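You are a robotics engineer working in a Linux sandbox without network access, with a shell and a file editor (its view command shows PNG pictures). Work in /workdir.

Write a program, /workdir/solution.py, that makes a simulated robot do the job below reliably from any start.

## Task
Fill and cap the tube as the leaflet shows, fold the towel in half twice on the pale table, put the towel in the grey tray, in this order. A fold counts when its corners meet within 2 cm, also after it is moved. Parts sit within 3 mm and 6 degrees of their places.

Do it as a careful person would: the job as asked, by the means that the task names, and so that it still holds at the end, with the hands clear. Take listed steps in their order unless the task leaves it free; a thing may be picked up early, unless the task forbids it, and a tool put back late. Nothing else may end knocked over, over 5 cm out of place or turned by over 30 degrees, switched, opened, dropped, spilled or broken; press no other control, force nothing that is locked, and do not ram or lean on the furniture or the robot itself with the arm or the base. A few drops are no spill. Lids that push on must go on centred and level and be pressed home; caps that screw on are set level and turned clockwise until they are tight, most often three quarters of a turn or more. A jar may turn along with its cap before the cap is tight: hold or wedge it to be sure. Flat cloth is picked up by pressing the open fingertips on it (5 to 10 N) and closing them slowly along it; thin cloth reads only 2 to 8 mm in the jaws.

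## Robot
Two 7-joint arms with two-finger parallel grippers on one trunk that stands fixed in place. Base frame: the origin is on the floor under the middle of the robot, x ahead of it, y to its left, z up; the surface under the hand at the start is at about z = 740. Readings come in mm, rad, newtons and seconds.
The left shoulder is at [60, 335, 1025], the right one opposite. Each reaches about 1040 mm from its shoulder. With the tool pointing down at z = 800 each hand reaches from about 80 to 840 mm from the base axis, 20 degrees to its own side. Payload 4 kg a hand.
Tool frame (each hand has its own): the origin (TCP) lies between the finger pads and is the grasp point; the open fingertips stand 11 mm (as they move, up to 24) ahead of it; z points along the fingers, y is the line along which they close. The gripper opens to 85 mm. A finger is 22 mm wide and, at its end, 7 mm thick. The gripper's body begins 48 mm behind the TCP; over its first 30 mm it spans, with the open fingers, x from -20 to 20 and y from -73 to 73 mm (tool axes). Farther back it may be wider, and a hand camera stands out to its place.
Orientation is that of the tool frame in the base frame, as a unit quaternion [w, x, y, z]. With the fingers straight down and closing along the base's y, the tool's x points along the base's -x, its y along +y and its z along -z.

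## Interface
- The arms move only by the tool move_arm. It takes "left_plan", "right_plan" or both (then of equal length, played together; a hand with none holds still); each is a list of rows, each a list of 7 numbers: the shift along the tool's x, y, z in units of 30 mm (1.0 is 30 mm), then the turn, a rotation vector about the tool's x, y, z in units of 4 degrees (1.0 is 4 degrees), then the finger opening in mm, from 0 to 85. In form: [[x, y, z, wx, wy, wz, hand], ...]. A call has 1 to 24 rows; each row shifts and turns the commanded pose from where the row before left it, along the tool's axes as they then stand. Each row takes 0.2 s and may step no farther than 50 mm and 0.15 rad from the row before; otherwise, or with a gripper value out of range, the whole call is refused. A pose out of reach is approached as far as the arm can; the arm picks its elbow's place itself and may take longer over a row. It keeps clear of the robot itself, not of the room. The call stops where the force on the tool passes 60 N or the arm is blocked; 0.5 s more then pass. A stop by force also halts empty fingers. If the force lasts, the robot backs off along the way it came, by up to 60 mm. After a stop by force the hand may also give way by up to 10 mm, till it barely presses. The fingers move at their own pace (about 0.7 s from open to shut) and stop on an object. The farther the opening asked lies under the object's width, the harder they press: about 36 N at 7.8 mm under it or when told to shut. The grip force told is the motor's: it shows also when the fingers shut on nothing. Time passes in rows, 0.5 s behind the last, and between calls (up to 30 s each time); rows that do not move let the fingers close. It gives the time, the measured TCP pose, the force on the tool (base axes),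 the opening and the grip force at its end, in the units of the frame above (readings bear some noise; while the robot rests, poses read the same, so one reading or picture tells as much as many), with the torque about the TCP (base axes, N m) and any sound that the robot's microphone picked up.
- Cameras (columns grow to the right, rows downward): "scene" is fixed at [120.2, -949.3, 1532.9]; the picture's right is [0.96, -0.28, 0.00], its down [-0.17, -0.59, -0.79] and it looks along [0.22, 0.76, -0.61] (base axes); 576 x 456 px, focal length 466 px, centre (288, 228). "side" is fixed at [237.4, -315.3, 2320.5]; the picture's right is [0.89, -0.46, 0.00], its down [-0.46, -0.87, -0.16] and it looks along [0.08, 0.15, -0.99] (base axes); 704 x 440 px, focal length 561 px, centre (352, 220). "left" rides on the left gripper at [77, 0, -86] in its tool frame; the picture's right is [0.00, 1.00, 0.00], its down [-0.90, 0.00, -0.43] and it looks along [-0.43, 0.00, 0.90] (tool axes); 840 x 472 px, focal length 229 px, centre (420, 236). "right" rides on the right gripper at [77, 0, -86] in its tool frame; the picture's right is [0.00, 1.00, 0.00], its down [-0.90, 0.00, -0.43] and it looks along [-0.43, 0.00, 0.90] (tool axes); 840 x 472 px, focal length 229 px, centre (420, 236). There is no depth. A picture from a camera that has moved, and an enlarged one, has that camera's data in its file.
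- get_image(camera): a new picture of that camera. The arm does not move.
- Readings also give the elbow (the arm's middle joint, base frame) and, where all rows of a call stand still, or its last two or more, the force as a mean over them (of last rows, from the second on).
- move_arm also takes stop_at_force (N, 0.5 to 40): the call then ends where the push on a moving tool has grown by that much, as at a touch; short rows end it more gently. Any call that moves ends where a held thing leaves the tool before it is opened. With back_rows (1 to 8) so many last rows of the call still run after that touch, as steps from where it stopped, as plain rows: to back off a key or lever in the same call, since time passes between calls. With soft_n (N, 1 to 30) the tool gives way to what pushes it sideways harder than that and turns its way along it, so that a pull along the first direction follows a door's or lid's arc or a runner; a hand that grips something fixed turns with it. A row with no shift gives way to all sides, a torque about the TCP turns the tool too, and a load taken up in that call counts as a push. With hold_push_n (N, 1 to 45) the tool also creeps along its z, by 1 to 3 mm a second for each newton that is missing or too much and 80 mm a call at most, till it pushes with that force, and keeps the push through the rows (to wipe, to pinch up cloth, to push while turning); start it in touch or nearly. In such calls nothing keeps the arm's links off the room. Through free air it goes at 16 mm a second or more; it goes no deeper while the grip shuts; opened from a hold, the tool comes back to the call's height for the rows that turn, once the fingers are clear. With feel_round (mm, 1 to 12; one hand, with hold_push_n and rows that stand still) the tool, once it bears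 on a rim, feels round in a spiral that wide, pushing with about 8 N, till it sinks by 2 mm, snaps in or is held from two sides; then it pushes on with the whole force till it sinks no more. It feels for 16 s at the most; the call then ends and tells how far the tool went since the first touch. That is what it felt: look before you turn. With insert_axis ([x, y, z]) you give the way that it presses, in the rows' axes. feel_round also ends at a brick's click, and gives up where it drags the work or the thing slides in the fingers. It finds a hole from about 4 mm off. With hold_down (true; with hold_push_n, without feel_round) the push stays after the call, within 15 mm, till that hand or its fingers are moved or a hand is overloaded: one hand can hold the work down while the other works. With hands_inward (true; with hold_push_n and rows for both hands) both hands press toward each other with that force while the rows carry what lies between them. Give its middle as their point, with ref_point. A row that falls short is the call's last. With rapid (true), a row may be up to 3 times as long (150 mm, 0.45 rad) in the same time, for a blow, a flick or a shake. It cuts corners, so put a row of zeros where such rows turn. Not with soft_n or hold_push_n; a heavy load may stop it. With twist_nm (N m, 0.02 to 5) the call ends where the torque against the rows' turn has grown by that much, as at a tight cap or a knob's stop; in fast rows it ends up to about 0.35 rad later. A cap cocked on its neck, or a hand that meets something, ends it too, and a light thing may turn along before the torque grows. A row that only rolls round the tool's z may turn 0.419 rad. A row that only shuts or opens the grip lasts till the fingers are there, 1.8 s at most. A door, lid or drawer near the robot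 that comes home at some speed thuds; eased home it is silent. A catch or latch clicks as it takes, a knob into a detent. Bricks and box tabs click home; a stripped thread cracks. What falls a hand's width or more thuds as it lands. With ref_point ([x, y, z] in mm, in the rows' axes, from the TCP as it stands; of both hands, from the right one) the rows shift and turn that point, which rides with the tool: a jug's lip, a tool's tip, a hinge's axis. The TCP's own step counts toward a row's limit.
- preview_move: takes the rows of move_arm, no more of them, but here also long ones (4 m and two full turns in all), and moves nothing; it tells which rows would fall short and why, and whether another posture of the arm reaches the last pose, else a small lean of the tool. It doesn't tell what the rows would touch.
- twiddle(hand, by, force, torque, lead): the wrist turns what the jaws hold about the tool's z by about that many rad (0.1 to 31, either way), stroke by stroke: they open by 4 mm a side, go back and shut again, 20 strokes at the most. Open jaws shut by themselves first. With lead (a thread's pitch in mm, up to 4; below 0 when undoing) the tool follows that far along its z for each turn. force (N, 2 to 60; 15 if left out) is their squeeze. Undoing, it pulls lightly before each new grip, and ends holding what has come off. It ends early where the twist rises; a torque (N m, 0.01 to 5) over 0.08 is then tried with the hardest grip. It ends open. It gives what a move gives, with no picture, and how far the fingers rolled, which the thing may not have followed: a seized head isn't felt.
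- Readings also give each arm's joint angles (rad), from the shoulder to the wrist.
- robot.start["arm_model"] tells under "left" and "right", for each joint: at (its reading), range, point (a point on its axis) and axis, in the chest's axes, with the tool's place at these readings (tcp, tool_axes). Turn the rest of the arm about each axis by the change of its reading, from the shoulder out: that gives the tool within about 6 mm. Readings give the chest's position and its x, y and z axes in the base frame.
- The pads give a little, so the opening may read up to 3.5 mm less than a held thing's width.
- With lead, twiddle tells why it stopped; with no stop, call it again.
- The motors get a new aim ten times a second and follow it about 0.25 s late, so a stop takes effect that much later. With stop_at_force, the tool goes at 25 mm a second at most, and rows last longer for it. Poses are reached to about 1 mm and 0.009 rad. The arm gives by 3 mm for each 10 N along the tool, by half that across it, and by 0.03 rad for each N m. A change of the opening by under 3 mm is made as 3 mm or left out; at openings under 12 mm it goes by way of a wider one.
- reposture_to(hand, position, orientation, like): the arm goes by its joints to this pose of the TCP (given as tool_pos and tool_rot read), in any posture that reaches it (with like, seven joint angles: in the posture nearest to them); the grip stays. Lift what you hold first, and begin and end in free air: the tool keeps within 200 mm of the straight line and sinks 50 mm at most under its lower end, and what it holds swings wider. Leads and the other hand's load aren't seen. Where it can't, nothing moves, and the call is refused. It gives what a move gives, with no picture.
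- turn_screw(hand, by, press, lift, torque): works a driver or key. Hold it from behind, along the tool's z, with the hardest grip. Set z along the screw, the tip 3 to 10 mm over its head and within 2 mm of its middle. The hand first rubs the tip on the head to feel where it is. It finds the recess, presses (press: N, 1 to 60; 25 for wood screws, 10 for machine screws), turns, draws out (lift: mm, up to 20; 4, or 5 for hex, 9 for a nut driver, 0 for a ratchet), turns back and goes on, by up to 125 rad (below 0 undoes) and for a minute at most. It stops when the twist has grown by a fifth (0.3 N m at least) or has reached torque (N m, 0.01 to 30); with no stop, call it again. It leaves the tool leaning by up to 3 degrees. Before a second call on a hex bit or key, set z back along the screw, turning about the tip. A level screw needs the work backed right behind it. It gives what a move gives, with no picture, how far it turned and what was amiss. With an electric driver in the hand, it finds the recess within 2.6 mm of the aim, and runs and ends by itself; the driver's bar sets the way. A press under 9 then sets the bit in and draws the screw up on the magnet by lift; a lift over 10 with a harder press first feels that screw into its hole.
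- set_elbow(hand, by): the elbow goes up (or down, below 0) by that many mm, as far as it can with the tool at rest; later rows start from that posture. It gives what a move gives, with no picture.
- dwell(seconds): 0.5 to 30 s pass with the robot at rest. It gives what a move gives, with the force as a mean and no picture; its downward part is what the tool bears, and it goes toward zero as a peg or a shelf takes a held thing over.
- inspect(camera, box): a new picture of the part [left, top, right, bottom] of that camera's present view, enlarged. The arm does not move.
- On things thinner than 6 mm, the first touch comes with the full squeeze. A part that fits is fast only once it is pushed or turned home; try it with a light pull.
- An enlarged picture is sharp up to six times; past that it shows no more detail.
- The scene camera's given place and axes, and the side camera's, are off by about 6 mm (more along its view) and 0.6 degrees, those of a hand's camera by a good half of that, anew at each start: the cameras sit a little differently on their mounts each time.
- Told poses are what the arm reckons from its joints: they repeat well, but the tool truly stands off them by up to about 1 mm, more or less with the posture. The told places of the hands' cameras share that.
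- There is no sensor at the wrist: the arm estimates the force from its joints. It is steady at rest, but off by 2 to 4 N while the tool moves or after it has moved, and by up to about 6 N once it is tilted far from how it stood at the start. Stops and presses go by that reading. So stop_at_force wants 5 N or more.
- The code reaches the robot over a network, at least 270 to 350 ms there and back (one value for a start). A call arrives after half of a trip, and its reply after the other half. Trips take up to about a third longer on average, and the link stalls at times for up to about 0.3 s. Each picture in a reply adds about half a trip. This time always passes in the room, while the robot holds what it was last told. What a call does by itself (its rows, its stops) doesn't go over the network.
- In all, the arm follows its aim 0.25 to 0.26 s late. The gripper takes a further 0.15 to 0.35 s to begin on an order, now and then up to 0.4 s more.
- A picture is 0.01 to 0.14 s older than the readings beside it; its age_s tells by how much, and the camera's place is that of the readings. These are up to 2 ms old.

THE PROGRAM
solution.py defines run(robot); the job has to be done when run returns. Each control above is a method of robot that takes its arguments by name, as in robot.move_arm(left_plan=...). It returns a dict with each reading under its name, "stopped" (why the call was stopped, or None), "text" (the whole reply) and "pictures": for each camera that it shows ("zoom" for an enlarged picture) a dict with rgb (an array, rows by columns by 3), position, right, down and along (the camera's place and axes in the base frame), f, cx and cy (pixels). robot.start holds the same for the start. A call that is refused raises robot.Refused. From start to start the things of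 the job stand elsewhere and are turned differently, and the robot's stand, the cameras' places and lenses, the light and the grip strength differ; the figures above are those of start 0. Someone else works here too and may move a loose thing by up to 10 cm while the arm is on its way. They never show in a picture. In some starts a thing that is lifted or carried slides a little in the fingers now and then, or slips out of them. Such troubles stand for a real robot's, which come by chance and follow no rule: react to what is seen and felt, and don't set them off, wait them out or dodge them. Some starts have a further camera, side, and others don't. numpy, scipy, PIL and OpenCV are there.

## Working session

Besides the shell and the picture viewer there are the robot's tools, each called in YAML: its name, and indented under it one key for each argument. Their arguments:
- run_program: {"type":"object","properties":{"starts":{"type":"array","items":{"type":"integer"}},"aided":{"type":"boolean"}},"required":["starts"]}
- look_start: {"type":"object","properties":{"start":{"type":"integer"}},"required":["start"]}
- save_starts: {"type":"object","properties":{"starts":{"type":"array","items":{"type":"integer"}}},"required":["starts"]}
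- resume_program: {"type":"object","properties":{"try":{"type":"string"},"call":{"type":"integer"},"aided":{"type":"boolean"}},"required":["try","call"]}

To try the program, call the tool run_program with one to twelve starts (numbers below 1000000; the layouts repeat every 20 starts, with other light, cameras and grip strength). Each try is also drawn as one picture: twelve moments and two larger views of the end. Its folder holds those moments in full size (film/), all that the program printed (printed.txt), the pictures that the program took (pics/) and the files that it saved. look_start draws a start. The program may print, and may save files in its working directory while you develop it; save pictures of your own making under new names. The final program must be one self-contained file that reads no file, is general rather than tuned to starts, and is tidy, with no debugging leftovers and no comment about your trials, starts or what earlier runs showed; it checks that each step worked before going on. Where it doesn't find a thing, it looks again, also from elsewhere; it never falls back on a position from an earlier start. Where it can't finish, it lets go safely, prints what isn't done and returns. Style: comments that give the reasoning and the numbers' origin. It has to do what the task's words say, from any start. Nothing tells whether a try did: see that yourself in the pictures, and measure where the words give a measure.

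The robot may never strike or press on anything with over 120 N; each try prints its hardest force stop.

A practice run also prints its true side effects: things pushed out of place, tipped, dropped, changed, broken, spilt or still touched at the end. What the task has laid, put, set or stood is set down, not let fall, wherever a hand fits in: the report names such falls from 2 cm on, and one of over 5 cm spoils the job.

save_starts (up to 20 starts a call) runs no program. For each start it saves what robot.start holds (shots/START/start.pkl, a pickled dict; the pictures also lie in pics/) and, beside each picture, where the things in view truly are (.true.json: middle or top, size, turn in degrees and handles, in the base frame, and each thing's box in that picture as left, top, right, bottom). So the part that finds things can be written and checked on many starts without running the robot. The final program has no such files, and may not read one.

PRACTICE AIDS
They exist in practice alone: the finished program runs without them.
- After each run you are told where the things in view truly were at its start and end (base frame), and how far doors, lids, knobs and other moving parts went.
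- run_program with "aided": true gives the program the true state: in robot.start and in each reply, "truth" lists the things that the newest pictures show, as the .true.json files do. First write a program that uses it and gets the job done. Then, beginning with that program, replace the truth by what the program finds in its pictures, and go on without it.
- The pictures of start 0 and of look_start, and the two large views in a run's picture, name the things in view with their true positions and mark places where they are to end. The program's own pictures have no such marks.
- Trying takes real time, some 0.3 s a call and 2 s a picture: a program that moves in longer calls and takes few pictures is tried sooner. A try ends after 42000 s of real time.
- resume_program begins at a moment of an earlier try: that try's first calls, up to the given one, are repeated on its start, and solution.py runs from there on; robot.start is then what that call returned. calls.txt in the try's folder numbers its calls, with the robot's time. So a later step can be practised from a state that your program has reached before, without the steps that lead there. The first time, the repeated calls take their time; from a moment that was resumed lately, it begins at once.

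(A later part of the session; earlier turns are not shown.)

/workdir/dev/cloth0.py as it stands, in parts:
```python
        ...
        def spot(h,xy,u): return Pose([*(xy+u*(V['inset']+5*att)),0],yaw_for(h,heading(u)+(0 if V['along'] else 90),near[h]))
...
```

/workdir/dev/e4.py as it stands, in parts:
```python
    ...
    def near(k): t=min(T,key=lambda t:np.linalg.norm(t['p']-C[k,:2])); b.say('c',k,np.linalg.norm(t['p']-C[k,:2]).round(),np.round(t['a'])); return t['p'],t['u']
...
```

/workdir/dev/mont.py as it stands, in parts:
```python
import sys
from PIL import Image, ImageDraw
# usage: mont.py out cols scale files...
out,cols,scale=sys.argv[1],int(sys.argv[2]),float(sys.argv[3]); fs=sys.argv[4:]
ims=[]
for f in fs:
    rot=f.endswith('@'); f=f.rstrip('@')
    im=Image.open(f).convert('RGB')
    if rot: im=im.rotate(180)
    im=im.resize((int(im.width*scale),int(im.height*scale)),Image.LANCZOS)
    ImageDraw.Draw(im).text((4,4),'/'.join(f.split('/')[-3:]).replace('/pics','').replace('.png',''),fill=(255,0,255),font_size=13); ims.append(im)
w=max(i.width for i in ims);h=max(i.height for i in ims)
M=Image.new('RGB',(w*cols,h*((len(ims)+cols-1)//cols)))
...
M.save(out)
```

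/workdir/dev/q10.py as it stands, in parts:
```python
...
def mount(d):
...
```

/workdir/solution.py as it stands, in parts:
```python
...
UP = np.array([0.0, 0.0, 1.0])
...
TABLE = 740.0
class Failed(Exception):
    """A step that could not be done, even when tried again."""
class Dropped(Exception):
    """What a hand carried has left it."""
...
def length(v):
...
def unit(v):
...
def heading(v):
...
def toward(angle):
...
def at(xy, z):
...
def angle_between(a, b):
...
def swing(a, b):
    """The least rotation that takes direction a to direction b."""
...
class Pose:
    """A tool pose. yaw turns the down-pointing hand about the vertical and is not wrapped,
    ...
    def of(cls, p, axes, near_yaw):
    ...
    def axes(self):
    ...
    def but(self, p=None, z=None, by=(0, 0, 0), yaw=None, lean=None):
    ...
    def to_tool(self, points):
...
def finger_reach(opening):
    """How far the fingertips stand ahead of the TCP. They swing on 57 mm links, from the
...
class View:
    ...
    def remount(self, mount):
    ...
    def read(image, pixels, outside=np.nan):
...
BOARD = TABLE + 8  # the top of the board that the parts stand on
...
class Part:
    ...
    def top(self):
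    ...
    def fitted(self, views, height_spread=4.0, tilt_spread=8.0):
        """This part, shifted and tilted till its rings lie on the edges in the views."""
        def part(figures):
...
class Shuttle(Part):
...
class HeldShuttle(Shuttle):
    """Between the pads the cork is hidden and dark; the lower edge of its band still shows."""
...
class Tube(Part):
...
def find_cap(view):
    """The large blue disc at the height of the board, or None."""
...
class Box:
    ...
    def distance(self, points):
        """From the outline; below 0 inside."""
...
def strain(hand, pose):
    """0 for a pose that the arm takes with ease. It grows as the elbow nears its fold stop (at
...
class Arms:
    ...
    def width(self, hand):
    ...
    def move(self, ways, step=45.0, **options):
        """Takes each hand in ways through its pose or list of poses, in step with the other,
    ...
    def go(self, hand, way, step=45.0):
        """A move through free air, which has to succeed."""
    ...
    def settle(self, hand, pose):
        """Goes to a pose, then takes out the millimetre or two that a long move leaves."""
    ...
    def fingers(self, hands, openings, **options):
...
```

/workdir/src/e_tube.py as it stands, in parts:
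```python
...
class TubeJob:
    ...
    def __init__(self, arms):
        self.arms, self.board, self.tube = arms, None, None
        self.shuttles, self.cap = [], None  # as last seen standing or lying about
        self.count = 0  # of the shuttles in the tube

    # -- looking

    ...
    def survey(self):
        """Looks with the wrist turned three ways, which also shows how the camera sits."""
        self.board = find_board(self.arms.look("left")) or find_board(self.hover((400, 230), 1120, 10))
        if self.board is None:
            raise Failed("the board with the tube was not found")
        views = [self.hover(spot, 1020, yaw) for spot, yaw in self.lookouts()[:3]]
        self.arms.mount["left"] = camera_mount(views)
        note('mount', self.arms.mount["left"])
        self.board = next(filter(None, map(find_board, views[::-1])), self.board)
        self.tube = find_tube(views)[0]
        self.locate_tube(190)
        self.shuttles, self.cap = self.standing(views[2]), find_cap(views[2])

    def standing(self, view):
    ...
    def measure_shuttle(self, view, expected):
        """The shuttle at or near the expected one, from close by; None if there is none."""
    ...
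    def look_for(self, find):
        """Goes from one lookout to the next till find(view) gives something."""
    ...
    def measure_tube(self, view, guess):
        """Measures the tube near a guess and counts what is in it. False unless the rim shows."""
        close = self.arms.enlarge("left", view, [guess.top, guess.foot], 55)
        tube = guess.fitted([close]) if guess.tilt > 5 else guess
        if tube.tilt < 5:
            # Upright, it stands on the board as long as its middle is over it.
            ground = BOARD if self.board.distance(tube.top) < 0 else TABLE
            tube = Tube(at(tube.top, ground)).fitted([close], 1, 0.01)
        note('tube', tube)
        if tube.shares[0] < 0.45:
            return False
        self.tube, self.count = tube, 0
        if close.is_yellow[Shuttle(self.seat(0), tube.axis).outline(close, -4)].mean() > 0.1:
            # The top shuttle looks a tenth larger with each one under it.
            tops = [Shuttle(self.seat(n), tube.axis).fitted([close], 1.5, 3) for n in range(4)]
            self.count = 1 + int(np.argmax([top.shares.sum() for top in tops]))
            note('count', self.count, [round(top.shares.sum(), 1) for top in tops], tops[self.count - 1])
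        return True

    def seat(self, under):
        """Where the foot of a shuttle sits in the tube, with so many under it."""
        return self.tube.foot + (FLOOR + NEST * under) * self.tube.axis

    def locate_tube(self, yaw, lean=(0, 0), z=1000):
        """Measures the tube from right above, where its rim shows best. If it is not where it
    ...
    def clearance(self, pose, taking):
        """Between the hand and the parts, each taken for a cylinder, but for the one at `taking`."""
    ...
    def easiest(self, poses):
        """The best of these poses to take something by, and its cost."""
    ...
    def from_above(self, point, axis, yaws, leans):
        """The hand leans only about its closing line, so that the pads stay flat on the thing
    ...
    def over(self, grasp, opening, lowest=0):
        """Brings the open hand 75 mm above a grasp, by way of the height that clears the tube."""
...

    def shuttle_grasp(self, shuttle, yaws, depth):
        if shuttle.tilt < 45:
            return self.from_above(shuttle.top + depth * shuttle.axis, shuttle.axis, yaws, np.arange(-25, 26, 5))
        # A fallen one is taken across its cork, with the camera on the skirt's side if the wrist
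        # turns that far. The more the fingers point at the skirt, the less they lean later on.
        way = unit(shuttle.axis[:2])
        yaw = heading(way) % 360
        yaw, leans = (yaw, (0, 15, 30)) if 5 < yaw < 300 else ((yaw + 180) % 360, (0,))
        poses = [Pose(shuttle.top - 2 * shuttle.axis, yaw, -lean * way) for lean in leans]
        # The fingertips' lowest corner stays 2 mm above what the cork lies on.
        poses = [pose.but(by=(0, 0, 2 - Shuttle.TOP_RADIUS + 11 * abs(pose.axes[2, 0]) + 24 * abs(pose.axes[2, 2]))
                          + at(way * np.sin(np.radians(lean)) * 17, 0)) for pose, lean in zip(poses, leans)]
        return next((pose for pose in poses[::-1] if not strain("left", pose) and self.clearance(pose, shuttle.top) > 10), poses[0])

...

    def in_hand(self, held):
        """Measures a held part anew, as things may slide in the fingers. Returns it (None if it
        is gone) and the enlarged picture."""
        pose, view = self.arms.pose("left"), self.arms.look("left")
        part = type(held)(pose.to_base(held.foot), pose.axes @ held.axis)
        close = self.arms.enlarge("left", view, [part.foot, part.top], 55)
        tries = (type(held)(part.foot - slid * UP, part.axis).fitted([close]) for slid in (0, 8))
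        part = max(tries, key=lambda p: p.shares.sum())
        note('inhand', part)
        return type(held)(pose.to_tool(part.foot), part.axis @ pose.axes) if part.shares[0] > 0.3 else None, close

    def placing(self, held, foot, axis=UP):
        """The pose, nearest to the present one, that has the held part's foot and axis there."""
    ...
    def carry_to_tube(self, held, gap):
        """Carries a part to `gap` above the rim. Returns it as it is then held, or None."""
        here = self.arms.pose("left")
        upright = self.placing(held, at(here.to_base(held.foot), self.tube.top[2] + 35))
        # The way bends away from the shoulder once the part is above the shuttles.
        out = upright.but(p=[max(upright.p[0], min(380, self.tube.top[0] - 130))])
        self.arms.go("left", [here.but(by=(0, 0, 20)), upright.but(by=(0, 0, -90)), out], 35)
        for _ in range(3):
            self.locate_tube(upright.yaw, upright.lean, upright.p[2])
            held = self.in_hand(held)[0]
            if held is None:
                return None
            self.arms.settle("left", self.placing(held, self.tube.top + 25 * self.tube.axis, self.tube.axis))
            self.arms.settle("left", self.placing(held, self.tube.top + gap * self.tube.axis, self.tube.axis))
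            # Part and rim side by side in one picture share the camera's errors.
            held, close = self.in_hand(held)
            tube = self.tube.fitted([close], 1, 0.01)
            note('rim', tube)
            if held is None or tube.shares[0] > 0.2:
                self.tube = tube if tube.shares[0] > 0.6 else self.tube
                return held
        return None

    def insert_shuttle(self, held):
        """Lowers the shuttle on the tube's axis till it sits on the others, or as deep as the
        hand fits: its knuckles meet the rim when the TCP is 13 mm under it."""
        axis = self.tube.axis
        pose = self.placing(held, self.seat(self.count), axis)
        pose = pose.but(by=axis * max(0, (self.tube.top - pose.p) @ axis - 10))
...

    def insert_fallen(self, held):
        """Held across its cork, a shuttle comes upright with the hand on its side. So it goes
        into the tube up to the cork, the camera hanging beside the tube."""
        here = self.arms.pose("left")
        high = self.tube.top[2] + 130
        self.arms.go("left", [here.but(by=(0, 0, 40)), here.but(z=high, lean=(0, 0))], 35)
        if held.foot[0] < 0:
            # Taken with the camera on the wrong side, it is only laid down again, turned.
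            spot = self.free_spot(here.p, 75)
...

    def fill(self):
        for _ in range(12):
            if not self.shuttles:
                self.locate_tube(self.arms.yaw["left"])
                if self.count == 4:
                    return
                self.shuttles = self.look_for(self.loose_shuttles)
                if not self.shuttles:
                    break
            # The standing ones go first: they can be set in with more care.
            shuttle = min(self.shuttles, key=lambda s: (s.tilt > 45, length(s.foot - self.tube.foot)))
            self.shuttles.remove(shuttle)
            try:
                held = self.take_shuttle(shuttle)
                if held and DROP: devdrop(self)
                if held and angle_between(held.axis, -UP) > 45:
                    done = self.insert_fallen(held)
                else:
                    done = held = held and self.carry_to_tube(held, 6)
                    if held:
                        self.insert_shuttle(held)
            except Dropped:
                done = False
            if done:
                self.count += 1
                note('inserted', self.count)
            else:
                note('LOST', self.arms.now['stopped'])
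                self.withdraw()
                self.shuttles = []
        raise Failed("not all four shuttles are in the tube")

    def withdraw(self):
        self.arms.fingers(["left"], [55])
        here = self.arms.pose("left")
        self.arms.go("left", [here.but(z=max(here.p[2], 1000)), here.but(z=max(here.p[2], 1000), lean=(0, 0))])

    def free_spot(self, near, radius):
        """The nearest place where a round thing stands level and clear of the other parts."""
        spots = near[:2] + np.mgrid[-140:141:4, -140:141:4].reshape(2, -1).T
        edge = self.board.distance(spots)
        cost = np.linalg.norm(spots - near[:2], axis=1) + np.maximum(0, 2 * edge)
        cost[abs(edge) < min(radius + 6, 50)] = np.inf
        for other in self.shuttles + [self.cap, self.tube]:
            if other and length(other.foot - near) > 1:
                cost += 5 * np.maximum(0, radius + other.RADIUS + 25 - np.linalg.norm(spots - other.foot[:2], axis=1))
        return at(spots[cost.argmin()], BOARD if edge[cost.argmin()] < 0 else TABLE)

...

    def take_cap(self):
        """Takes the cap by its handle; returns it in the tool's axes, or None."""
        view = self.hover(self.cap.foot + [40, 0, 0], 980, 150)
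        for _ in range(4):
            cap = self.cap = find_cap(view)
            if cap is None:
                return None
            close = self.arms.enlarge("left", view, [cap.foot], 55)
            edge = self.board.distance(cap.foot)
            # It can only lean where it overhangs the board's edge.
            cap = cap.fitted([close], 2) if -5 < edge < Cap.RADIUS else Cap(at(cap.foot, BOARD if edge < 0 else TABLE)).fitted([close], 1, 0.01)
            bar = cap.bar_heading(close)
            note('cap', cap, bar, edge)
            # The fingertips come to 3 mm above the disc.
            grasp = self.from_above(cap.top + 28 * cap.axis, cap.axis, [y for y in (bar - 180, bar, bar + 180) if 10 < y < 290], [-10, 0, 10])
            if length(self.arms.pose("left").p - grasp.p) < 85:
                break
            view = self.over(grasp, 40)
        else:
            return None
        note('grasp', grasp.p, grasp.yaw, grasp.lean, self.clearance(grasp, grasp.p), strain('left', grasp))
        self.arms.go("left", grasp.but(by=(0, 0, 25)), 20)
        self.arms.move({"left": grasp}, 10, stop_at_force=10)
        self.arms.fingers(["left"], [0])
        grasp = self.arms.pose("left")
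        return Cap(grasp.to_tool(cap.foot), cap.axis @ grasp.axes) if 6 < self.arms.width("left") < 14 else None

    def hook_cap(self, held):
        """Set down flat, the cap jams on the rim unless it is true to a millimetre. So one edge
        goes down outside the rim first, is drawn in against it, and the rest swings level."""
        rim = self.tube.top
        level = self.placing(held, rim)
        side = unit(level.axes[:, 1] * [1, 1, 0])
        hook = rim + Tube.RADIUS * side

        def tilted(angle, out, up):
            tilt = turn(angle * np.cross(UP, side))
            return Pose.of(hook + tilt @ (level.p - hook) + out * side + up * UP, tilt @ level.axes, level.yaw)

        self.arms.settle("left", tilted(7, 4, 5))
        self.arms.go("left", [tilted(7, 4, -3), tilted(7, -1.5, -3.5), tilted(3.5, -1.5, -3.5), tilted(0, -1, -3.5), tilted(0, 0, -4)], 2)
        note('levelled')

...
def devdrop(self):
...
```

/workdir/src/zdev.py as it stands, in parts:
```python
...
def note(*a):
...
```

```bash
cd /workdir; python3 - <<'EOF'
p='src/e_tube.py'; s=open(p).read()
s=s.replace('''            tube = Tube(at(tube.top, ground)).fitted([close], 1, 0.01)
''','''            tube = Tube(at(tube.top, ground)).fitted([close], 1.5 if self.height_known else 8, 0.01)
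            if not self.height_known and tube.shares[0] > 0.6:
                # The rim's size tells the camera's height, which turning the wrist hardly shows.
                self.arms.mount["left"][:3] += (ground - tube.foot[2]) * UP @ close.axes
                self.height_known = True
                note('dz', ground - tube.foot[2])
            tube.foot[2] = ground
''')
s=s.replace('''        self.count = 0  # of the shuttles in the tube
''','''        self.count = 0  # of the shuttles in the tube
        self.height_known = False
''')
a=s.index('    def shuttle_grasp('); b=s.index('    def in_hand(')
s=s[:a]+'''    def across_cork(self, shuttle, yaw, lean=0):
        """The grasp of a fallen shuttle, the fingers leaning toward its skirt. Their tips pass
        the middle of the cork by 7 mm, or as far as the ground lets them."""
        pose = Pose(shuttle.top - 2 * shuttle.axis, yaw, -lean * unit(shuttle.axis[:2]))
        past = min(8, (Shuttle.TOP_RADIUS - 1.5 - 11 * np.sin(np.radians(lean))) / np.cos(np.radians(lean)))
        return pose.but(by=(past - finger_reach(25)) * pose.axes[:, 2])

    def shuttle_grasp(self, shuttle, yaws):
        if shuttle.tilt < 45:
            # With the TCP about level with the cork's crown, the pads lie on its straight side.
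            # The last shuttle is held higher, so that the hand can bring it down to its seat.
            point = shuttle.top + (14 if self.count == 3 else 10) * shuttle.axis
            return self.from_above(point, shuttle.axis, yaws, np.arange(-25, 26, 5))
        yaw = heading(shuttle.axis) % 180
        return self.easiest([self.across_cork(shuttle, y) for y in (yaw, yaw + 180) if 5 < y < 300 and min(abs(y - np.array(yaws))) < 45])

    def approach(self, shuttle):
        """Looks at a shuttle from above its grasp till it is found where it was expected.
        Returns the shuttle and the grasp, or None twice."""
        for _ in range(4):
            grasp = self.shuttle_grasp(shuttle, np.arange(15, 271, 15))
            expected, shuttle = shuttle, self.measure_shuttle(self.over(grasp, 55, 890), shuttle)
            if shuttle is None:
                break
            if length(shuttle.top - expected.top) < 15 and angle_between(shuttle.axis, expected.axis) < 20:
                return shuttle, self.shuttle_grasp(shuttle, [grasp.yaw])
        return None, None

    def take_cork(self, shuttle, grasp):
        """Returns the shuttle in the tool's axes; raises Dropped if it isn't between the pads."""
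        note('grasp', grasp.p, grasp.yaw, grasp.lean, self.clearance(grasp, shuttle.top), strain('left', grasp))
        self.arms.opening["left"] = 55 if shuttle.tilt < 45 else 45
        self.arms.go("left", grasp.but(by=(0, 0, 35)), 25)
        self.arms.move({"left": grasp}, 10, stop_at_force=10)
        if self.arms.pose("left").p[2] < grasp.p[2] + 4:
            self.arms.fingers(["left"], [17])
        if not 20.5 < self.arms.width("left") < 29:
            raise Dropped()
        grasp = self.arms.pose("left")
        return HeldShuttle(grasp.to_tool(shuttle.foot), shuttle.axis @ grasp.axes)

    def set_down(self, pose, opening):
        """Lowers what is held to a pose, or till it touches, lets go and rises."""
        self.arms.go("left", pose.but(by=(0, 0, 15)), 25)
        self.arms.move({"left": pose}, 4, stop_at_force=6)
        self.arms.fingers(["left"], [opening])
        self.arms.go("left", self.arms.pose("left").but(by=(0, 0, 70)), 20)

    def righting(self, foot, way):
        """For a shuttle that lies with its skirt toward the heading `way`: the grasp, and the
        pose that stands it on foot. The hand has to swing by the 105 degrees that the shuttle
        lies from upright. Turning the wrist round in between keeps it on the robot's right of
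        the shuttle both times, away from the wall."""
        lying = Shuttle(at(foot[:2] + 35 * toward(way), foot[2] + 30.6), at(-69.3 * toward(way), -18))
        grasp = self.across_cork(lying, way + 180, 40)
        stand = Pose(foot, way, 65 * toward(way))
        return lying, grasp, stand.but(by=-stand.axes @ grasp.to_tool(lying.foot))

    def stand_shuttle(self, shuttle, grasp):
        """Lays a fallen shuttle where there is room for a leaning hand, and stands it up there."""
        if self.clearance(grasp, shuttle.top) < 5 and length((shuttle.top - self.tube.foot)[:2]) < 160:
            self.move_tube(self.free_spot(self.tube.foot, Tube.RADIUS, shuttle))
            return

        def room(place):
            lying, *poses = self.righting(*place)
            crowd = [length((p.foot - place[0])[:2]) - 110 for p in self.shuttles + [self.cap, self.tube] if p]
            return min(30, *crowd, *(self.clearance(pose, shuttle.top) - 20 * strain("left", pose) for pose in poses)) - abs(place[1] - 80) / 10

        spots = [at(self.board.centre + np.array([a, b]) @ self.board.axes, BOARD) for a in range(-90, 91, 20) for b in (-40, 0, 40)]
        foot, way = max(((spot, way) for spot in spots for way in (50, 65, 80, 95, 110)), key=room)
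        lying = self.righting(foot, way)[0]
        note('righting', foot, way, room((foot, way)))
        held = self.take_cork(shuttle, grasp)
        down = self.across_cork(lying, way if held.foot[0] < 0 else way + 180)
        high = self.tube.top[2] + 70
        self.arms.go("left", [grasp.but(z=high), down.but(z=high)], 35)
        self.set_down(down.but(by=(0, 0, 2)), 45)
        shuttle = self.measure_shuttle(self.over(self.across_cork(lying, way + 180), 55, 890), lying)
        if shuttle is None or angle_between(shuttle.axis, lying.axis) > 25 or length(shuttle.top - lying.top) > 25:
            return
        grasp = self.across_cork(shuttle, heading(shuttle.axis) % 360, 40)
        self.arms.go("left", grasp.but(z=890))
        held = self.take_cork(shuttle, grasp)
        stand = self.righting(foot, way)[2]
        self.arms.go("left", [grasp.but(z=890), grasp.but(z=high, lean=(0, 0)), stand.but(z=high + 40, lean=(0, 0)), stand.but(z=high)], 35)
        self.set_down(self.placing(held, foot + 2 * UP), 45)
        note('stood')
        self.arms.go("left", [stand.but(z=high), stand.but(z=high + 40, lean=(0, 0))])

'''+s[b:]
a=s.index('    def insert_fallen('); b=s.index('    def withdraw(')
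s=s[:a]+'''    def fill(self):
        for _ in range(12):
            if not self.shuttles:
                self.locate_tube(np.clip(self.arms.yaw["left"], 100, 200))
                if self.count == 4:
                    return
                self.shuttles = self.look_for(self.loose_shuttles)
                if not self.shuttles:
                    break
            # The standing ones go first, which makes room for the fallen.
            shuttle = min(self.shuttles, key=lambda s: (s.tilt > 45, length(s.foot - self.tube.foot)))
            self.shuttles.remove(shuttle)
            try:
                shuttle, grasp = self.approach(shuttle)
                if shuttle and shuttle.tilt < 45:
                    held = self.take_cork(shuttle, grasp)
                    if DROP: devdrop(self)
                    self.insert_shuttle(self.carry_to_tube(held, 6))
                    self.count += 1
                    note('inserted', self.count)
                    continue
                if shuttle:
                    self.stand_shuttle(shuttle, grasp)
            except Dropped:
                note('LOST', self.arms.now['stopped'])
                self.withdraw()
            self.shuttles = []
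        raise Failed("not all four shuttles are in the tube")

'''+s[b:]
a=s.index('    def free_spot('); b=s.index('    def take_cap(')
s=s[:a]+'''    def free_spot(self, near, radius, shunned=None):
        """The nearest place where a round thing stands level and clear of the other parts."""
        spots = near[:2] + np.mgrid[-200:201:4, -200:201:4].reshape(2, -1).T
        edge = self.board.distance(spots)
        cost = np.linalg.norm(spots - near[:2], axis=1) + 200 * (edge > 0) + 3 * np.maximum(0, 420 - spots[:, 0])
        cost[abs(edge) < radius + 6] = np.inf
        for other in self.shuttles + [self.cap, shunned]:
            if other:
                gap = 75 if other is shunned else 25
                cost += 9 * np.maximum(0, radius + other.RADIUS + gap - np.linalg.norm(spots - (other.foot + other.top)[:2] / 2, axis=1))
        return at(spots[cost.argmin()], BOARD if edge[cost.argmin()] < 0 else TABLE)

    def move_tube(self, spot):
        """Takes the tube by its rim and stands it on a spot."""
        self.arms.opening["left"] = 85
        self.locate_tube(150)
        tube = self.tube
        # The pads close along any lean, so they set the tube straight in the hand.
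        yaw = (heading(tube.axis) - 90 - 100) % 180 + 100 if tube.tilt > 5 else 150
        grasp = Pose.of(tube.top - 12 * tube.axis, swing(UP, tube.axis) @ Pose(tube.top, yaw).axes, yaw)
        self.arms.settle("left", grasp.but(by=45 * tube.axis))
        if self.arms.move({"left": grasp}, 10, stop_at_force=6) and self.arms.fingers(["left"], [72]) and self.arms.width("left") > 73:
            note('tube gripped')
            grasp = self.arms.pose("left")
            held = Tube(grasp.to_tool(tube.foot), tube.axis @ grasp.axes)
            lift = 20 if length(spot - tube.foot) < 80 else 95  # a long way leads over the shuttles
            self.arms.move({"left": [grasp.but(by=(0, 0, lift)), self.placing(held, spot + lift * UP)]}, 15)
            self.tube = Tube(spot)
            self.set_down(self.placing(held, spot - 3 * UP), 85)
        else:
            self.withdraw(85)
        self.locate_tube(yaw)

    def stand_tube(self):
        """A tube that leans off the board's edge could not take the cap's push."""
        for _ in range(3):
            if self.tube.tilt < 5:
                return
            self.move_tube(self.free_spot(self.tube.foot, Tube.RADIUS))
        raise Failed("the tube does not stand upright")

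'''+s[b:]
s=s.replace('''    def withdraw(self):
        self.arms.fingers(["left"], [55])''','''    def withdraw(self, opening=55):
        self.arms.fingers(["left"], [opening])''')
# in_hand / carry raise Dropped
s=s.replace('''        """Measures a held part anew, as things may slide in the fingers. Returns it (None if it
        is gone) and the enlarged picture."""''','''        """Measures a held part anew, as things may slide in the fingers. Returns it and the
        enlarged picture."""''')
s=s.replace('''        return type(held)(pose.to_tool(part.foot), part.axis @ pose.axes) if part.shares[0] > 0.3 else None, close
''','''        if self.arms.width("left") < self.arms.opening["left"] + 3:
            raise Dropped()
        return type(held)(pose.to_tool(part.foot), part.axis @ pose.axes) if part.shares[0] > 0.3 else held, close
''')
s=s.replace('''Returns it as it is then held, or None."""''','''Returns it as it is then held."""''')
s=s.replace('''            if held is None:
                return None
            self.arms.settle''','''            self.arms.settle''')
s=s.replace('''            if held is None or tube.shares[0] > 0.2:''','''            if tube.shares[0] > 0.2:''')
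s=s.replace('''                return held
        return None

    def insert_shuttle''','''                return held
        raise Failed("the tube was not found under the hand")

    def insert_shuttle''')
s=s.replace('''            if held is None:
                return False
''','')
s=s.replace('''    def hook_cap''','''    def hook_cap''')
s=s.replace('''        self.locate_tube(190)
        self.shuttles, self.cap = self.standing(views[2]), find_cap(views[2])''','''        self.locate_tube(190)
        views[2].remount(self.arms.mount["left"])
        self.shuttles, self.cap = self.standing(views[2]), find_cap(views[2])''')
s=s.replace("[round(top.shares.sum(), 1) for top in tops]","np.array([top.shares.sum() for top in tops])")
open(p,'w').write(s)
EOF
cat src/[a-e]_*.py src/zdev.py > solution.py; python3 -c "import solution"; grep -h -E " (rim|count) " runs/013_start{8,13}/log.txt | cut -c1-150 | sed 's/np.float64//g'
```

```text
#33 t49 rim [562.5 222.5 837.7] t0.0 seen[0.9 0.1] ERR [-0.5 -0.5  0.7] t0
#51 t75 count 1 [(1.4), (0.7), (0.8), (0.8)] [564.  218.8 794.9] t1.7 seen[1.  0.4] ERR [ 0.  -3.2  0.9] t0
#60 t84 rim [562.2 222.2 838. ] t0.0 seen[0.8 0. ] ERR [-0.8 -0.8  1. ] t0
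#78 t109 count 3 [(0.8), (1.4), (1.5), (0.9)] [562.8 221.9 846. ] t1.6 seen[0.5 1. ] ERR [-0.2 -0.1 25. ] t0
#88 t118 rim [562.3 222.4 837.8] t0.0 seen[0.7 0. ] ERR [-0.7 -0.6  0.8] t0
#106 t146 count 3 [(0.8), (0.8), (1.8), (1.1)] [562.1 220.8 848.3] t1.3 seen[1.  0.8] ERR [-0.9 -1.2  1.3] t2
#113 t152 rim [562.8 222.2 837.9] t0.0 seen[0.6 0.1] ERR [-0.2 -0.8  0.9] t0
#123 t164 count 4 [(0.7), (0.7), (0.8), (1.6)] [563.1 220.4 874.8] t1.1 seen[1.  0.6] ERR [-0.9 -1.6  0.8] t1
#137 t184 count 4 [(0.7), (0.7), (0.8), (1.8)] [562.8 221.4 874.6] t1.4 seen[1.  0.8] ERR [-2.2 -0.6  0.6] t2
#146 t192 rim [560.3 224.1 838.1] t0.0 seen[0.3 0.3] ERR [-2.7  1.1  1.1] t0
#22 t39 count 1 [(0.9), (0.8), (0.9), (0.8)] [540.6 260.5 793.6] t3.0 seen[0.4 0.5] ERR [100.6  11.5   3.6] t0
#30 t46 rim [544.3 261.  837. ] t0.0 seen[0.7 0.1] ERR [ 1.3 -1.   0. ] t0
#48 t73 count 1 [(1.4), (0.7), (0.8), (0.9)] [543.  261.1 792.5] t2.0 seen[1.  0.4] ERR [ 0.  -0.9 -1.5] t0
#58 t82 rim [544.9 260.4 836.8] t0.0 seen[0.8 0.2] ERR [ 0.9 -1.6 -0.2] t0
#76 t108 count 2 [(0.7), (1.6), (1.2), (1.1)] [541.4 261.8 819.7] t1.0 seen[1.  0.6] ERR [-0.6 -1.2 -1.3] t1
#84 t116 rim [543.6 261.4 836.5] t0.0 seen[0.7 0.2] ERR [-0.4 -0.6 -0.5] t0
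#102 t143 count 3 [(0.7), (0.8), (1.6), (1.2)] [543.2 261.6 846.5] t1.0 seen[1.  0.6] ERR [ 0.2 -1.4 -0.5] t2
#110 t151 rim [543.7 261.4 836.5] t0.0 seen[0.6 0.2] ERR [-0.3 -0.6 -0.5] t0
#118 t160 count 4 [(0.8), (0.9), (0.9), (1.5)] [544.3 260.8 872.2] t0.8 seen[1.  0.5] ERR [-0.7 -1.2 -0.8] t1
#132 t180 count 4 [(0.7), (0.6), (0.8), (1.5)] [544.4 260.5 872.1] t0.7 seen[1.  0.5] ERR [-0.6 -1.5 -0.9] t1
#139 t186 rim [540.6 263.7 836.3] t0.0 seen[0.4 0.3] ERR [-3.4  1.7 -0.7] t0
```

```bash
cd /workdir; python3 - <<'EOF'
p='src/e_tube.py'; s=open(p).read()
a=s.index("        self.tube, self.count = tube, 0"); b=s.index("    def seat(self")
s=s[:a]+'''        self.tube = tube
        # The top shuttle looks a tenth larger with each one under it.
        tops = [Shuttle(self.seat(n), tube.axis).fitted([close], 1.5, 3).shares for n in range(4)]
        scores = [1.7] + [2 * skirt + cork for skirt, cork in tops]
        self.count = int(np.argmax(scores))
        note('count', self.count, np.array(scores))
        return True

'''+s[b:]
open(p,'w').write(s)
EOF
cat dev/cloth0.py dev/e4.py; ls runs/007_start0 | head -40; ls runs/008_start0 | head
```

```text
def project(p,P):
    d=np.asarray(P,float)-p['position']; z=d@p['along']
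    return np.stack([p['cx']+p['f']*(d@p['right'])/z,p['cy']+p['f']*(d@p['down'])/z],-1)
BOX=(150,750,-700,250)
def top(p,z=745,box=BOX):
    X,Y=np.meshgrid(np.arange(box[0],box[1]),np.arange(box[2],box[3]),indexing='ij'); P=np.stack([X,Y,np.full(X.shape,z)],-1)
    uv=project(p,P).astype(np.float32)-0.5
    uv[((P-p['position'])@p['along'])<1]=-9
    return cv2.remap(p['rgb'],uv[...,0],uv[...,1],cv2.INTER_LINEAR)
def teal(rgb):
    f=cv2.GaussianBlur(rgb,(0,0),0.8).astype(np.float32)+4; r,g,b=f[...,0],f[...,1],f[...,2]
    return (g>1.12*r)&(b>0.95*r)&(b<1.15*g)&(g>22)
def outline(p,z=746):
    m=cv2.morphologyEx(teal(top(p,z)).astype(np.uint8),cv2.MORPH_CLOSE,np.ones((5,5),np.uint8))
    cs,_=cv2.findContours(m,cv2.RETR_EXTERNAL,cv2.CHAIN_APPROX_NONE)
    c=max(cs,key=cv2.contourArea)[:,0,::-1]+np.array([BOX[0],BOX[2]],float)
    if cv2.contourArea(c.astype(np.float32),True)<0: c=c[::-1]
    from scipy.ndimage import gaussian_filter1d
    c=gaussian_filter1d(c,1.5,axis=0,mode='wrap')
    c=np.vstack([c,c[:1]]); s=np.r_[0,np.cumsum(np.linalg.norm(np.diff(c,axis=0),axis=1))]
    t=np.arange(0,s[-1],1.); return np.column_stack([np.interp(t,s,c[:,0]),np.interp(t,s,c[:,1])])
def angles(c,k):
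    a=np.roll(c,-k,0)-c; b=np.roll(c,k,0)-c
    ang=np.degrees(np.arctan2(a[:,0]*b[:,1]-a[:,1]*b[:,0],(a*b).sum(1)))%360
    u=a/np.linalg.norm(a,axis=1)[:,None]+b/np.linalg.norm(b,axis=1)[:,None]
    return ang,u/(np.linalg.norm(u,axis=1)[:,None]+1e-9)
def tips(c):
    from scipy.ndimage import minimum_filter1d
    a1,_=angles(c,15); a2,u=angles(c,40); a3,_=angles(c,80)
    a=(a1+a2)/2
    I=np.where((a==minimum_filter1d(a,41,mode='wrap'))&(a<135))[0]
    return [dict(i=i,p=c[i],u=u[i],a=(a1[i],a2[i],a3[i])) for i in I]
def tip_near(pic,xy):
    return min(tips(outline(pic)),key=lambda t:np.linalg.norm(t['p']-xy[:2]))
def tiplen(w): return 24-57*(0.9956-np.sqrt(1-(w/114-0.094)**2))
VAR={'A':dict(op=80,inset=25,push=6,along=0),'B':dict(op=65,inset=35,push=6,along=0),'C':dict(op=65,inset=25,push=3,along=0),'D':dict(op=60,inset=15,push=6,along=1),'E':dict(op=80,inset=35,push=4,along=0),'F':dict(op=45,inset=25,push=6,along=0)}
def take(b,want,v,near={'left':70,'right':-70}):
    """want: {hand: (xy, u)}; pinches those tips, retrying; returns True if all hold"""
    todo=dict(want)
    for att in range(4):
        V=VAR[v]; op=V['op']
        def spot(h,xy,u): return Pose([*(xy+u*(V['inset']+5*att)),0],yaw_for(h,heading(u)+(0 if V['along'] else 90),near[h]))
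        S={h:spot(h,*todo[h]) for h in todo}
        b.move(**{h:[p.but(z=max(850,min(b.pose(h).p[2],1000))),p.but(z=850)] for h,p in S.items()},grip={h:op for h in S})
        for h in todo:
            t=tip_near(b.pic(h,'hover'),todo[h][0]); C=b.corners(); k=np.argmin(np.linalg.norm(C[:,:2]-t['p'],axis=1))
            b.say('   tip',h,t['p'].round(),np.round(t['a']),'true c%d'%k,C[k],'moved',np.linalg.norm(t['p']-todo[h][0]).round())
            if np.linalg.norm(t['p']-todo[h][0])<40: todo[h]=(t['p'],t['u'])
        S={h:spot(h,*todo[h]) for h in todo}
        z=740+tiplen(op)
        b.move(**{h:[p.but(z=z+35),p.but(z=z+12),p.but(z=z+3)] for h,p in S.items()},step=30)
        t0=b.last['time_s']
        b.fingers(list(S),[op]+[g for g in (68,54,36,18) if g<op-8]+[0],hold_push_n=V['push'])
        w0={h:(b.last[h+'_grip_width'],b.last[h+'_gripper_force'],b.last[h+'_tool_pos'][2]) for h in S}; dt=b.last['time_s']-t0
        for h in S: b.pic(h,'pinched')
        for i in range(3):
            if b.move(**{h:p.but(z=830) for h,p in S.items()},step=25): break
        C=b.corners()
        for h in S:
            k=np.argmin(np.linalg.norm(C[:,:2]-todo[h][0],axis=1)); ok=b.last[h+'_grip_width']>1.2
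            b.say('   PINCH',v,h,'OK' if ok else 'FAIL','dt %.1f'%dt,w0[h],'->',b.last[h+'_grip_width'],b.last[h+'_gripper_force'],'corner-tcp',(C[k]-b.pose(h).p).round())
            if ok: del todo[h]
        if not todo: return True
    return False
def let_go(b,hands,op=50):
    b.fingers(hands,[op])
    for i in range(2):
        if b.move(**{h:b.pose(h).but(by=[0,0,90]) for h in hands},step=30): break
def both(b,W,**kw):
    return b.move(left=[w[0] for w in W],right=[w[1] for w in W],**kw)
def run(robot):
    b=B(robot)
    try: go(b)
    finally: b.end()
def go(b):
    m=np.array(b.thing('towel')[0]['centre'])
    v={338:'A',412:'B',477:'C',472:'D',370:'E',452:'A',463:'B',429:'E'}[int(m[0])]
    tab=b.thing('pale table')[0]['top']; x0=tab[0]-415
    tube=b.thing('clear tube')[0]['centre']; yb=min(b.thing('shuttle board')[0]['centre'][1]-105,tube[1]-45)
    yt=b.thing('grey tray')[0]['top'][1]+110
    ym=(yb+yt)/2; xm=390; b.say('variant',v,'yb',yb,'yt',yt)
    PARK=Pose([380,260,1090],40)
    b.move(left=PARK,right=Pose([m[0]+60,m[1],1030],-5))
    T=tips(outline(b.pic('right','heap'),750)); t=min(T,key=lambda t:t['a'][1]+t['a'][2])
    b.say([(t['p'].round(),np.round(t['a'])) for t in T])
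    if not take(b,{'right':(t['p'],t['u'])},v): return
    P=b.pose('right')
    if not b.move(right=[P.but(z=950),Pose([xm,ym+40,1290],-70,(25,10))]): return
    b.rep('hang'); b.pic('scene','hang')
    if not b.move(right=[Pose([xm,ym+30,1240],-70,(15,10)),Pose([xm,ym-100,1100],-70,(0,10)),Pose([xm,ym-350,1020],-70,(0,10))],step=40): return
    b.move(left=Pose([xm+70,ym+60,1030],10)); b.rep('tail')
    T=tips(outline(b.pic('left','tail'))); t=max(T,key=lambda t:t['p'][1])
    if not take(b,{'left':(t['p'],t['u'])},v): return
    L=b.pose('left'); R=b.pose('right')
    def pair(x,z,d,y=ym): return Pose([x,y+d/2,z],80),Pose([x,y-d/2,z],-80)
    if not both(b,[(L.but(z=950),R.but(by=[0,30,10])),pair(500,1060,430),pair(500,1060,465)],step=40): return
    b.rep('diag'); b.say(b.last['left_force'],b.last['right_force']); b.pic('scene','diag')
    both(b,[pair(520,1020,465),pair(440,900,455),pair(310,810,440),pair(300,785,420)],step=30); b.rep('laid')
    let_go(b,HANDS)
    b.move(left=[b.pose('left').but(z=1030),PARK],right=[b.pose('right').but(z=1000),Pose([470,ym,1080],-5)]); b.rep('free')
    T=tips(outline(b.pic('right','laid'))); C=b.corners()
    def near(k): t=min(T,key=lambda t:np.linalg.norm(t['p']-C[k,:2])); b.say('c',k,np.linalg.norm(t['p']-C[k,:2]).round(),np.round(t['a'])); return t['p'],t['u']
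    N=[near(k) for k in range(4)]
    err=[np.linalg.norm(N[k][0]-C[k,:2]) for k in range(4)]
    i,j=(2,3) if max(err[2:])<max(max(err[:2]),20) else (1,0)
    if C[i,1]<C[j,1]: i,j=j,i
    b.move(right=Pose([330,ym-200,950],-70))
    if not take(b,{'left':N[i],'right':N[j]},v): return
    L=b.pose('left'); R=b.pose('right')
    def pair(x,z,d,lean=0): return Pose([x,ym+d/2,z],10,(lean,0)),Pose([x,ym-d/2,z],-10,(lean,0))
    if not both(b,[(L.but(z=1000),R.but(z=1000)),pair(330,1230,235,10)],step=40): return
    b.rep('edge'); b.pic('scene','edge'); b.pic('left','edge')
    both(b,[pair(260,1200,235),pair(350,1050,235),pair(560,900,235)],step=35); b.rep('half')
    b.pic('scene','half'); b.pic('left','half'); b.pic('right','half')
002_heap_right.pkl
002_heap_right.png
004_hover_right.pkl
004_hover_right.png
007_pinched_right.pkl
007_pinched_right.png
010_hover_right.pkl
010_hover_right.png
013_pinched_right.pkl
013_pinched_right.png
016_hang_scene.pkl
016_hang_scene.png
019_tail_left.pkl
019_tail_left.png
021_hover_left.pkl
021_hover_left.png
024_pinched_left.pkl
024_pinched_left.png
027_diag_scene.pkl
027_diag_scene.png
032_laid_right.pkl
032_laid_right.png
035_hover_left.pkl
035_hover_left.png
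036_hover_right.pkl
036_hover_right.png
039_pinched_left.pkl
039_pinched_left.png
040_pinched_right.pkl
040_pinched_right.png
043_hover_left.pkl
043_hover_left.png
044_hover_right.pkl
044_hover_right.png
047_pinched_left.pkl
047_pinched_left.png
048_pinched_right.pkl
048_pinched_right.png
052_edge_scene.pkl
052_edge_scene.png
005_g_right.pkl
005_g_right.png
008_g_right.pkl
008_g_right.png
011_g_right.pkl
011_g_right.png
014_g_right.pkl
014_g_right.png
017_g_right.pkl
017_g_right.png
```

```bash
cd /workdir; python3 dev/mont.py view/a.png 4 0.68 $(ls runs/007_start0/0*scene.png | head -8) $(ls runs/007_start7/0*scene.png | head -8) 2>&1 | tail -1
```

```text
(no output)
```

View /workdir/view/a.png

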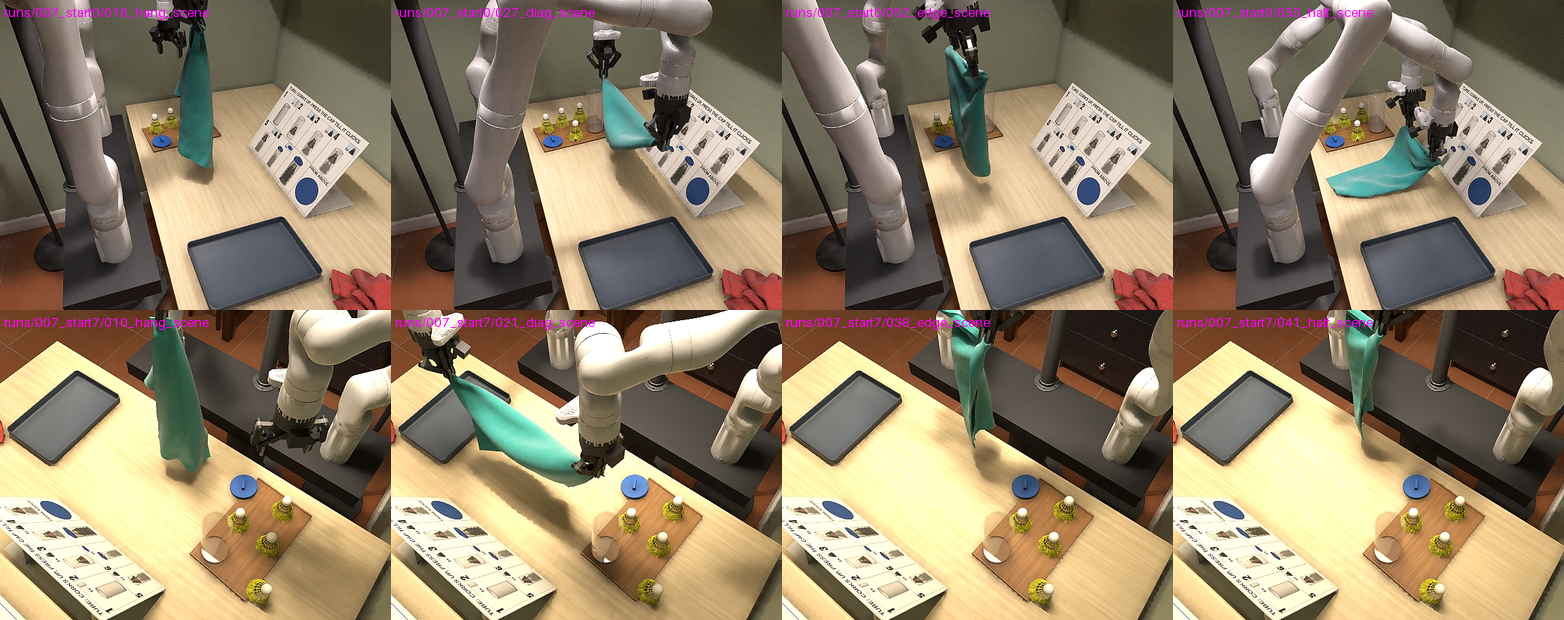

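```bash
cd /workdir; python3 dev/mont.py view/a.png 3 0.62 $(for s in 0 4 6 7 8 9; do ls runs/007_start$s/*laid_right.png; done) $(ls runs/007_start0/*pinched_right.png | tail -1) $(ls runs/007_start0/*half_right.png) $(ls runs/007_start6/*pinched_right.png | head -1); grep -h PINCH runs/007_start*/log.txt runs/008*/log.txt | cut -c1-140 | awk '{k=$2; if(c[k]++<4) print}'
```

```text
   PINCH A right FAIL dt 2.4 (54.5, 0.0, 760.4) -> 0.0 26.7 corner-tcp [ 16. -17. -75.]
   PINCH A right OK dt 4.8 (3.6, 35.4, 764.3) -> 3.6 35.8 corner-tcp [ 16. -17.  -8.]
   PINCH A left OK dt 4.1 (5.6, 21.5, 766.6) -> 5.6 21.5 corner-tcp [ 18.  22. -15.]
   PINCH A left FAIL dt 3.1 (50.4, 0.1, 761.0) -> 0.0 27.6 corner-tcp [ -4.  24. -80.]
   PINCH E right OK dt 4.5 (6.0, 20.6, 764.3) -> 6.0 20.4 corner-tcp [ 22. -30. -12.]
   PINCH E left OK dt 5.9 (4.8, 29.6, 766.6) -> 4.8 29.7 corner-tcp [ 5. 27.  7.]
   PINCH E left OK dt 5.7 (6.4, 25.1, 766.5) -> 6.4 25.6 corner-tcp [ 2. 17. -0.]
   PINCH E right OK dt 5.7 (10.4, 29.4, 771.9) -> 9.9 30.0 corner-tcp [ 28.  31. -23.]
   PINCH B right OK dt 3.4 (5.6, 20.2, 772.2) -> 5.2 19.3 corner-tcp [-39. -24. -76.]
   PINCH B left OK dt 3.2 (16.1, 28.6, 764.6) -> 14.7 26.6 corner-tcp [ 12.  40. -15.]
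   PINCH B left OK dt 4.4 (3.8, 29.0, 764.1) -> 3.8 28.9 corner-tcp [ 2. 21.  2.]
   PINCH B right OK dt 4.4 (4.9, 28.8, 768.1) -> 4.9 28.6 corner-tcp [ 31. -16. -15.]
   PINCH C right OK dt 3.6 (4.0, 29.4, 767.3) -> 4.0 29.9 corner-tcp [ 20. -14. -12.]
   PINCH C left OK dt 4.5 (4.4, 29.9, 767.1) -> 4.4 30.0 corner-tcp [-7. 21. -7.]
   PINCH C left OK dt 3.7 (4.8, 21.0, 767.2) -> 4.8 20.6 corner-tcp [ 23. -12.  -0.]
   PINCH C right OK dt 3.7 (4.4, 30.0, 764.3) -> 4.4 30.0 corner-tcp [ -5. -22. -23.]
   PINCH D right OK dt 12.1 (6.5, 10.1, 775.4) -> 4.9 21.7 corner-tcp [-40.  40. -69.]
   PINCH D left OK dt 3.5 (2.9, 21.6, 768.3) -> 2.9 22.1 corner-tcp [  2.  -1. -22.]
   PINCH D left FAIL dt 3.1 (0.0, 18.3, 979.4) -> 0.0 17.6 corner-tcp [ 32.  59. -87.]
   PINCH D right FAIL dt 3.1 (0.0, 17.7, 902.9) -> 0.0 17.3 corner-tcp [ 13.  -8. -84.]
```

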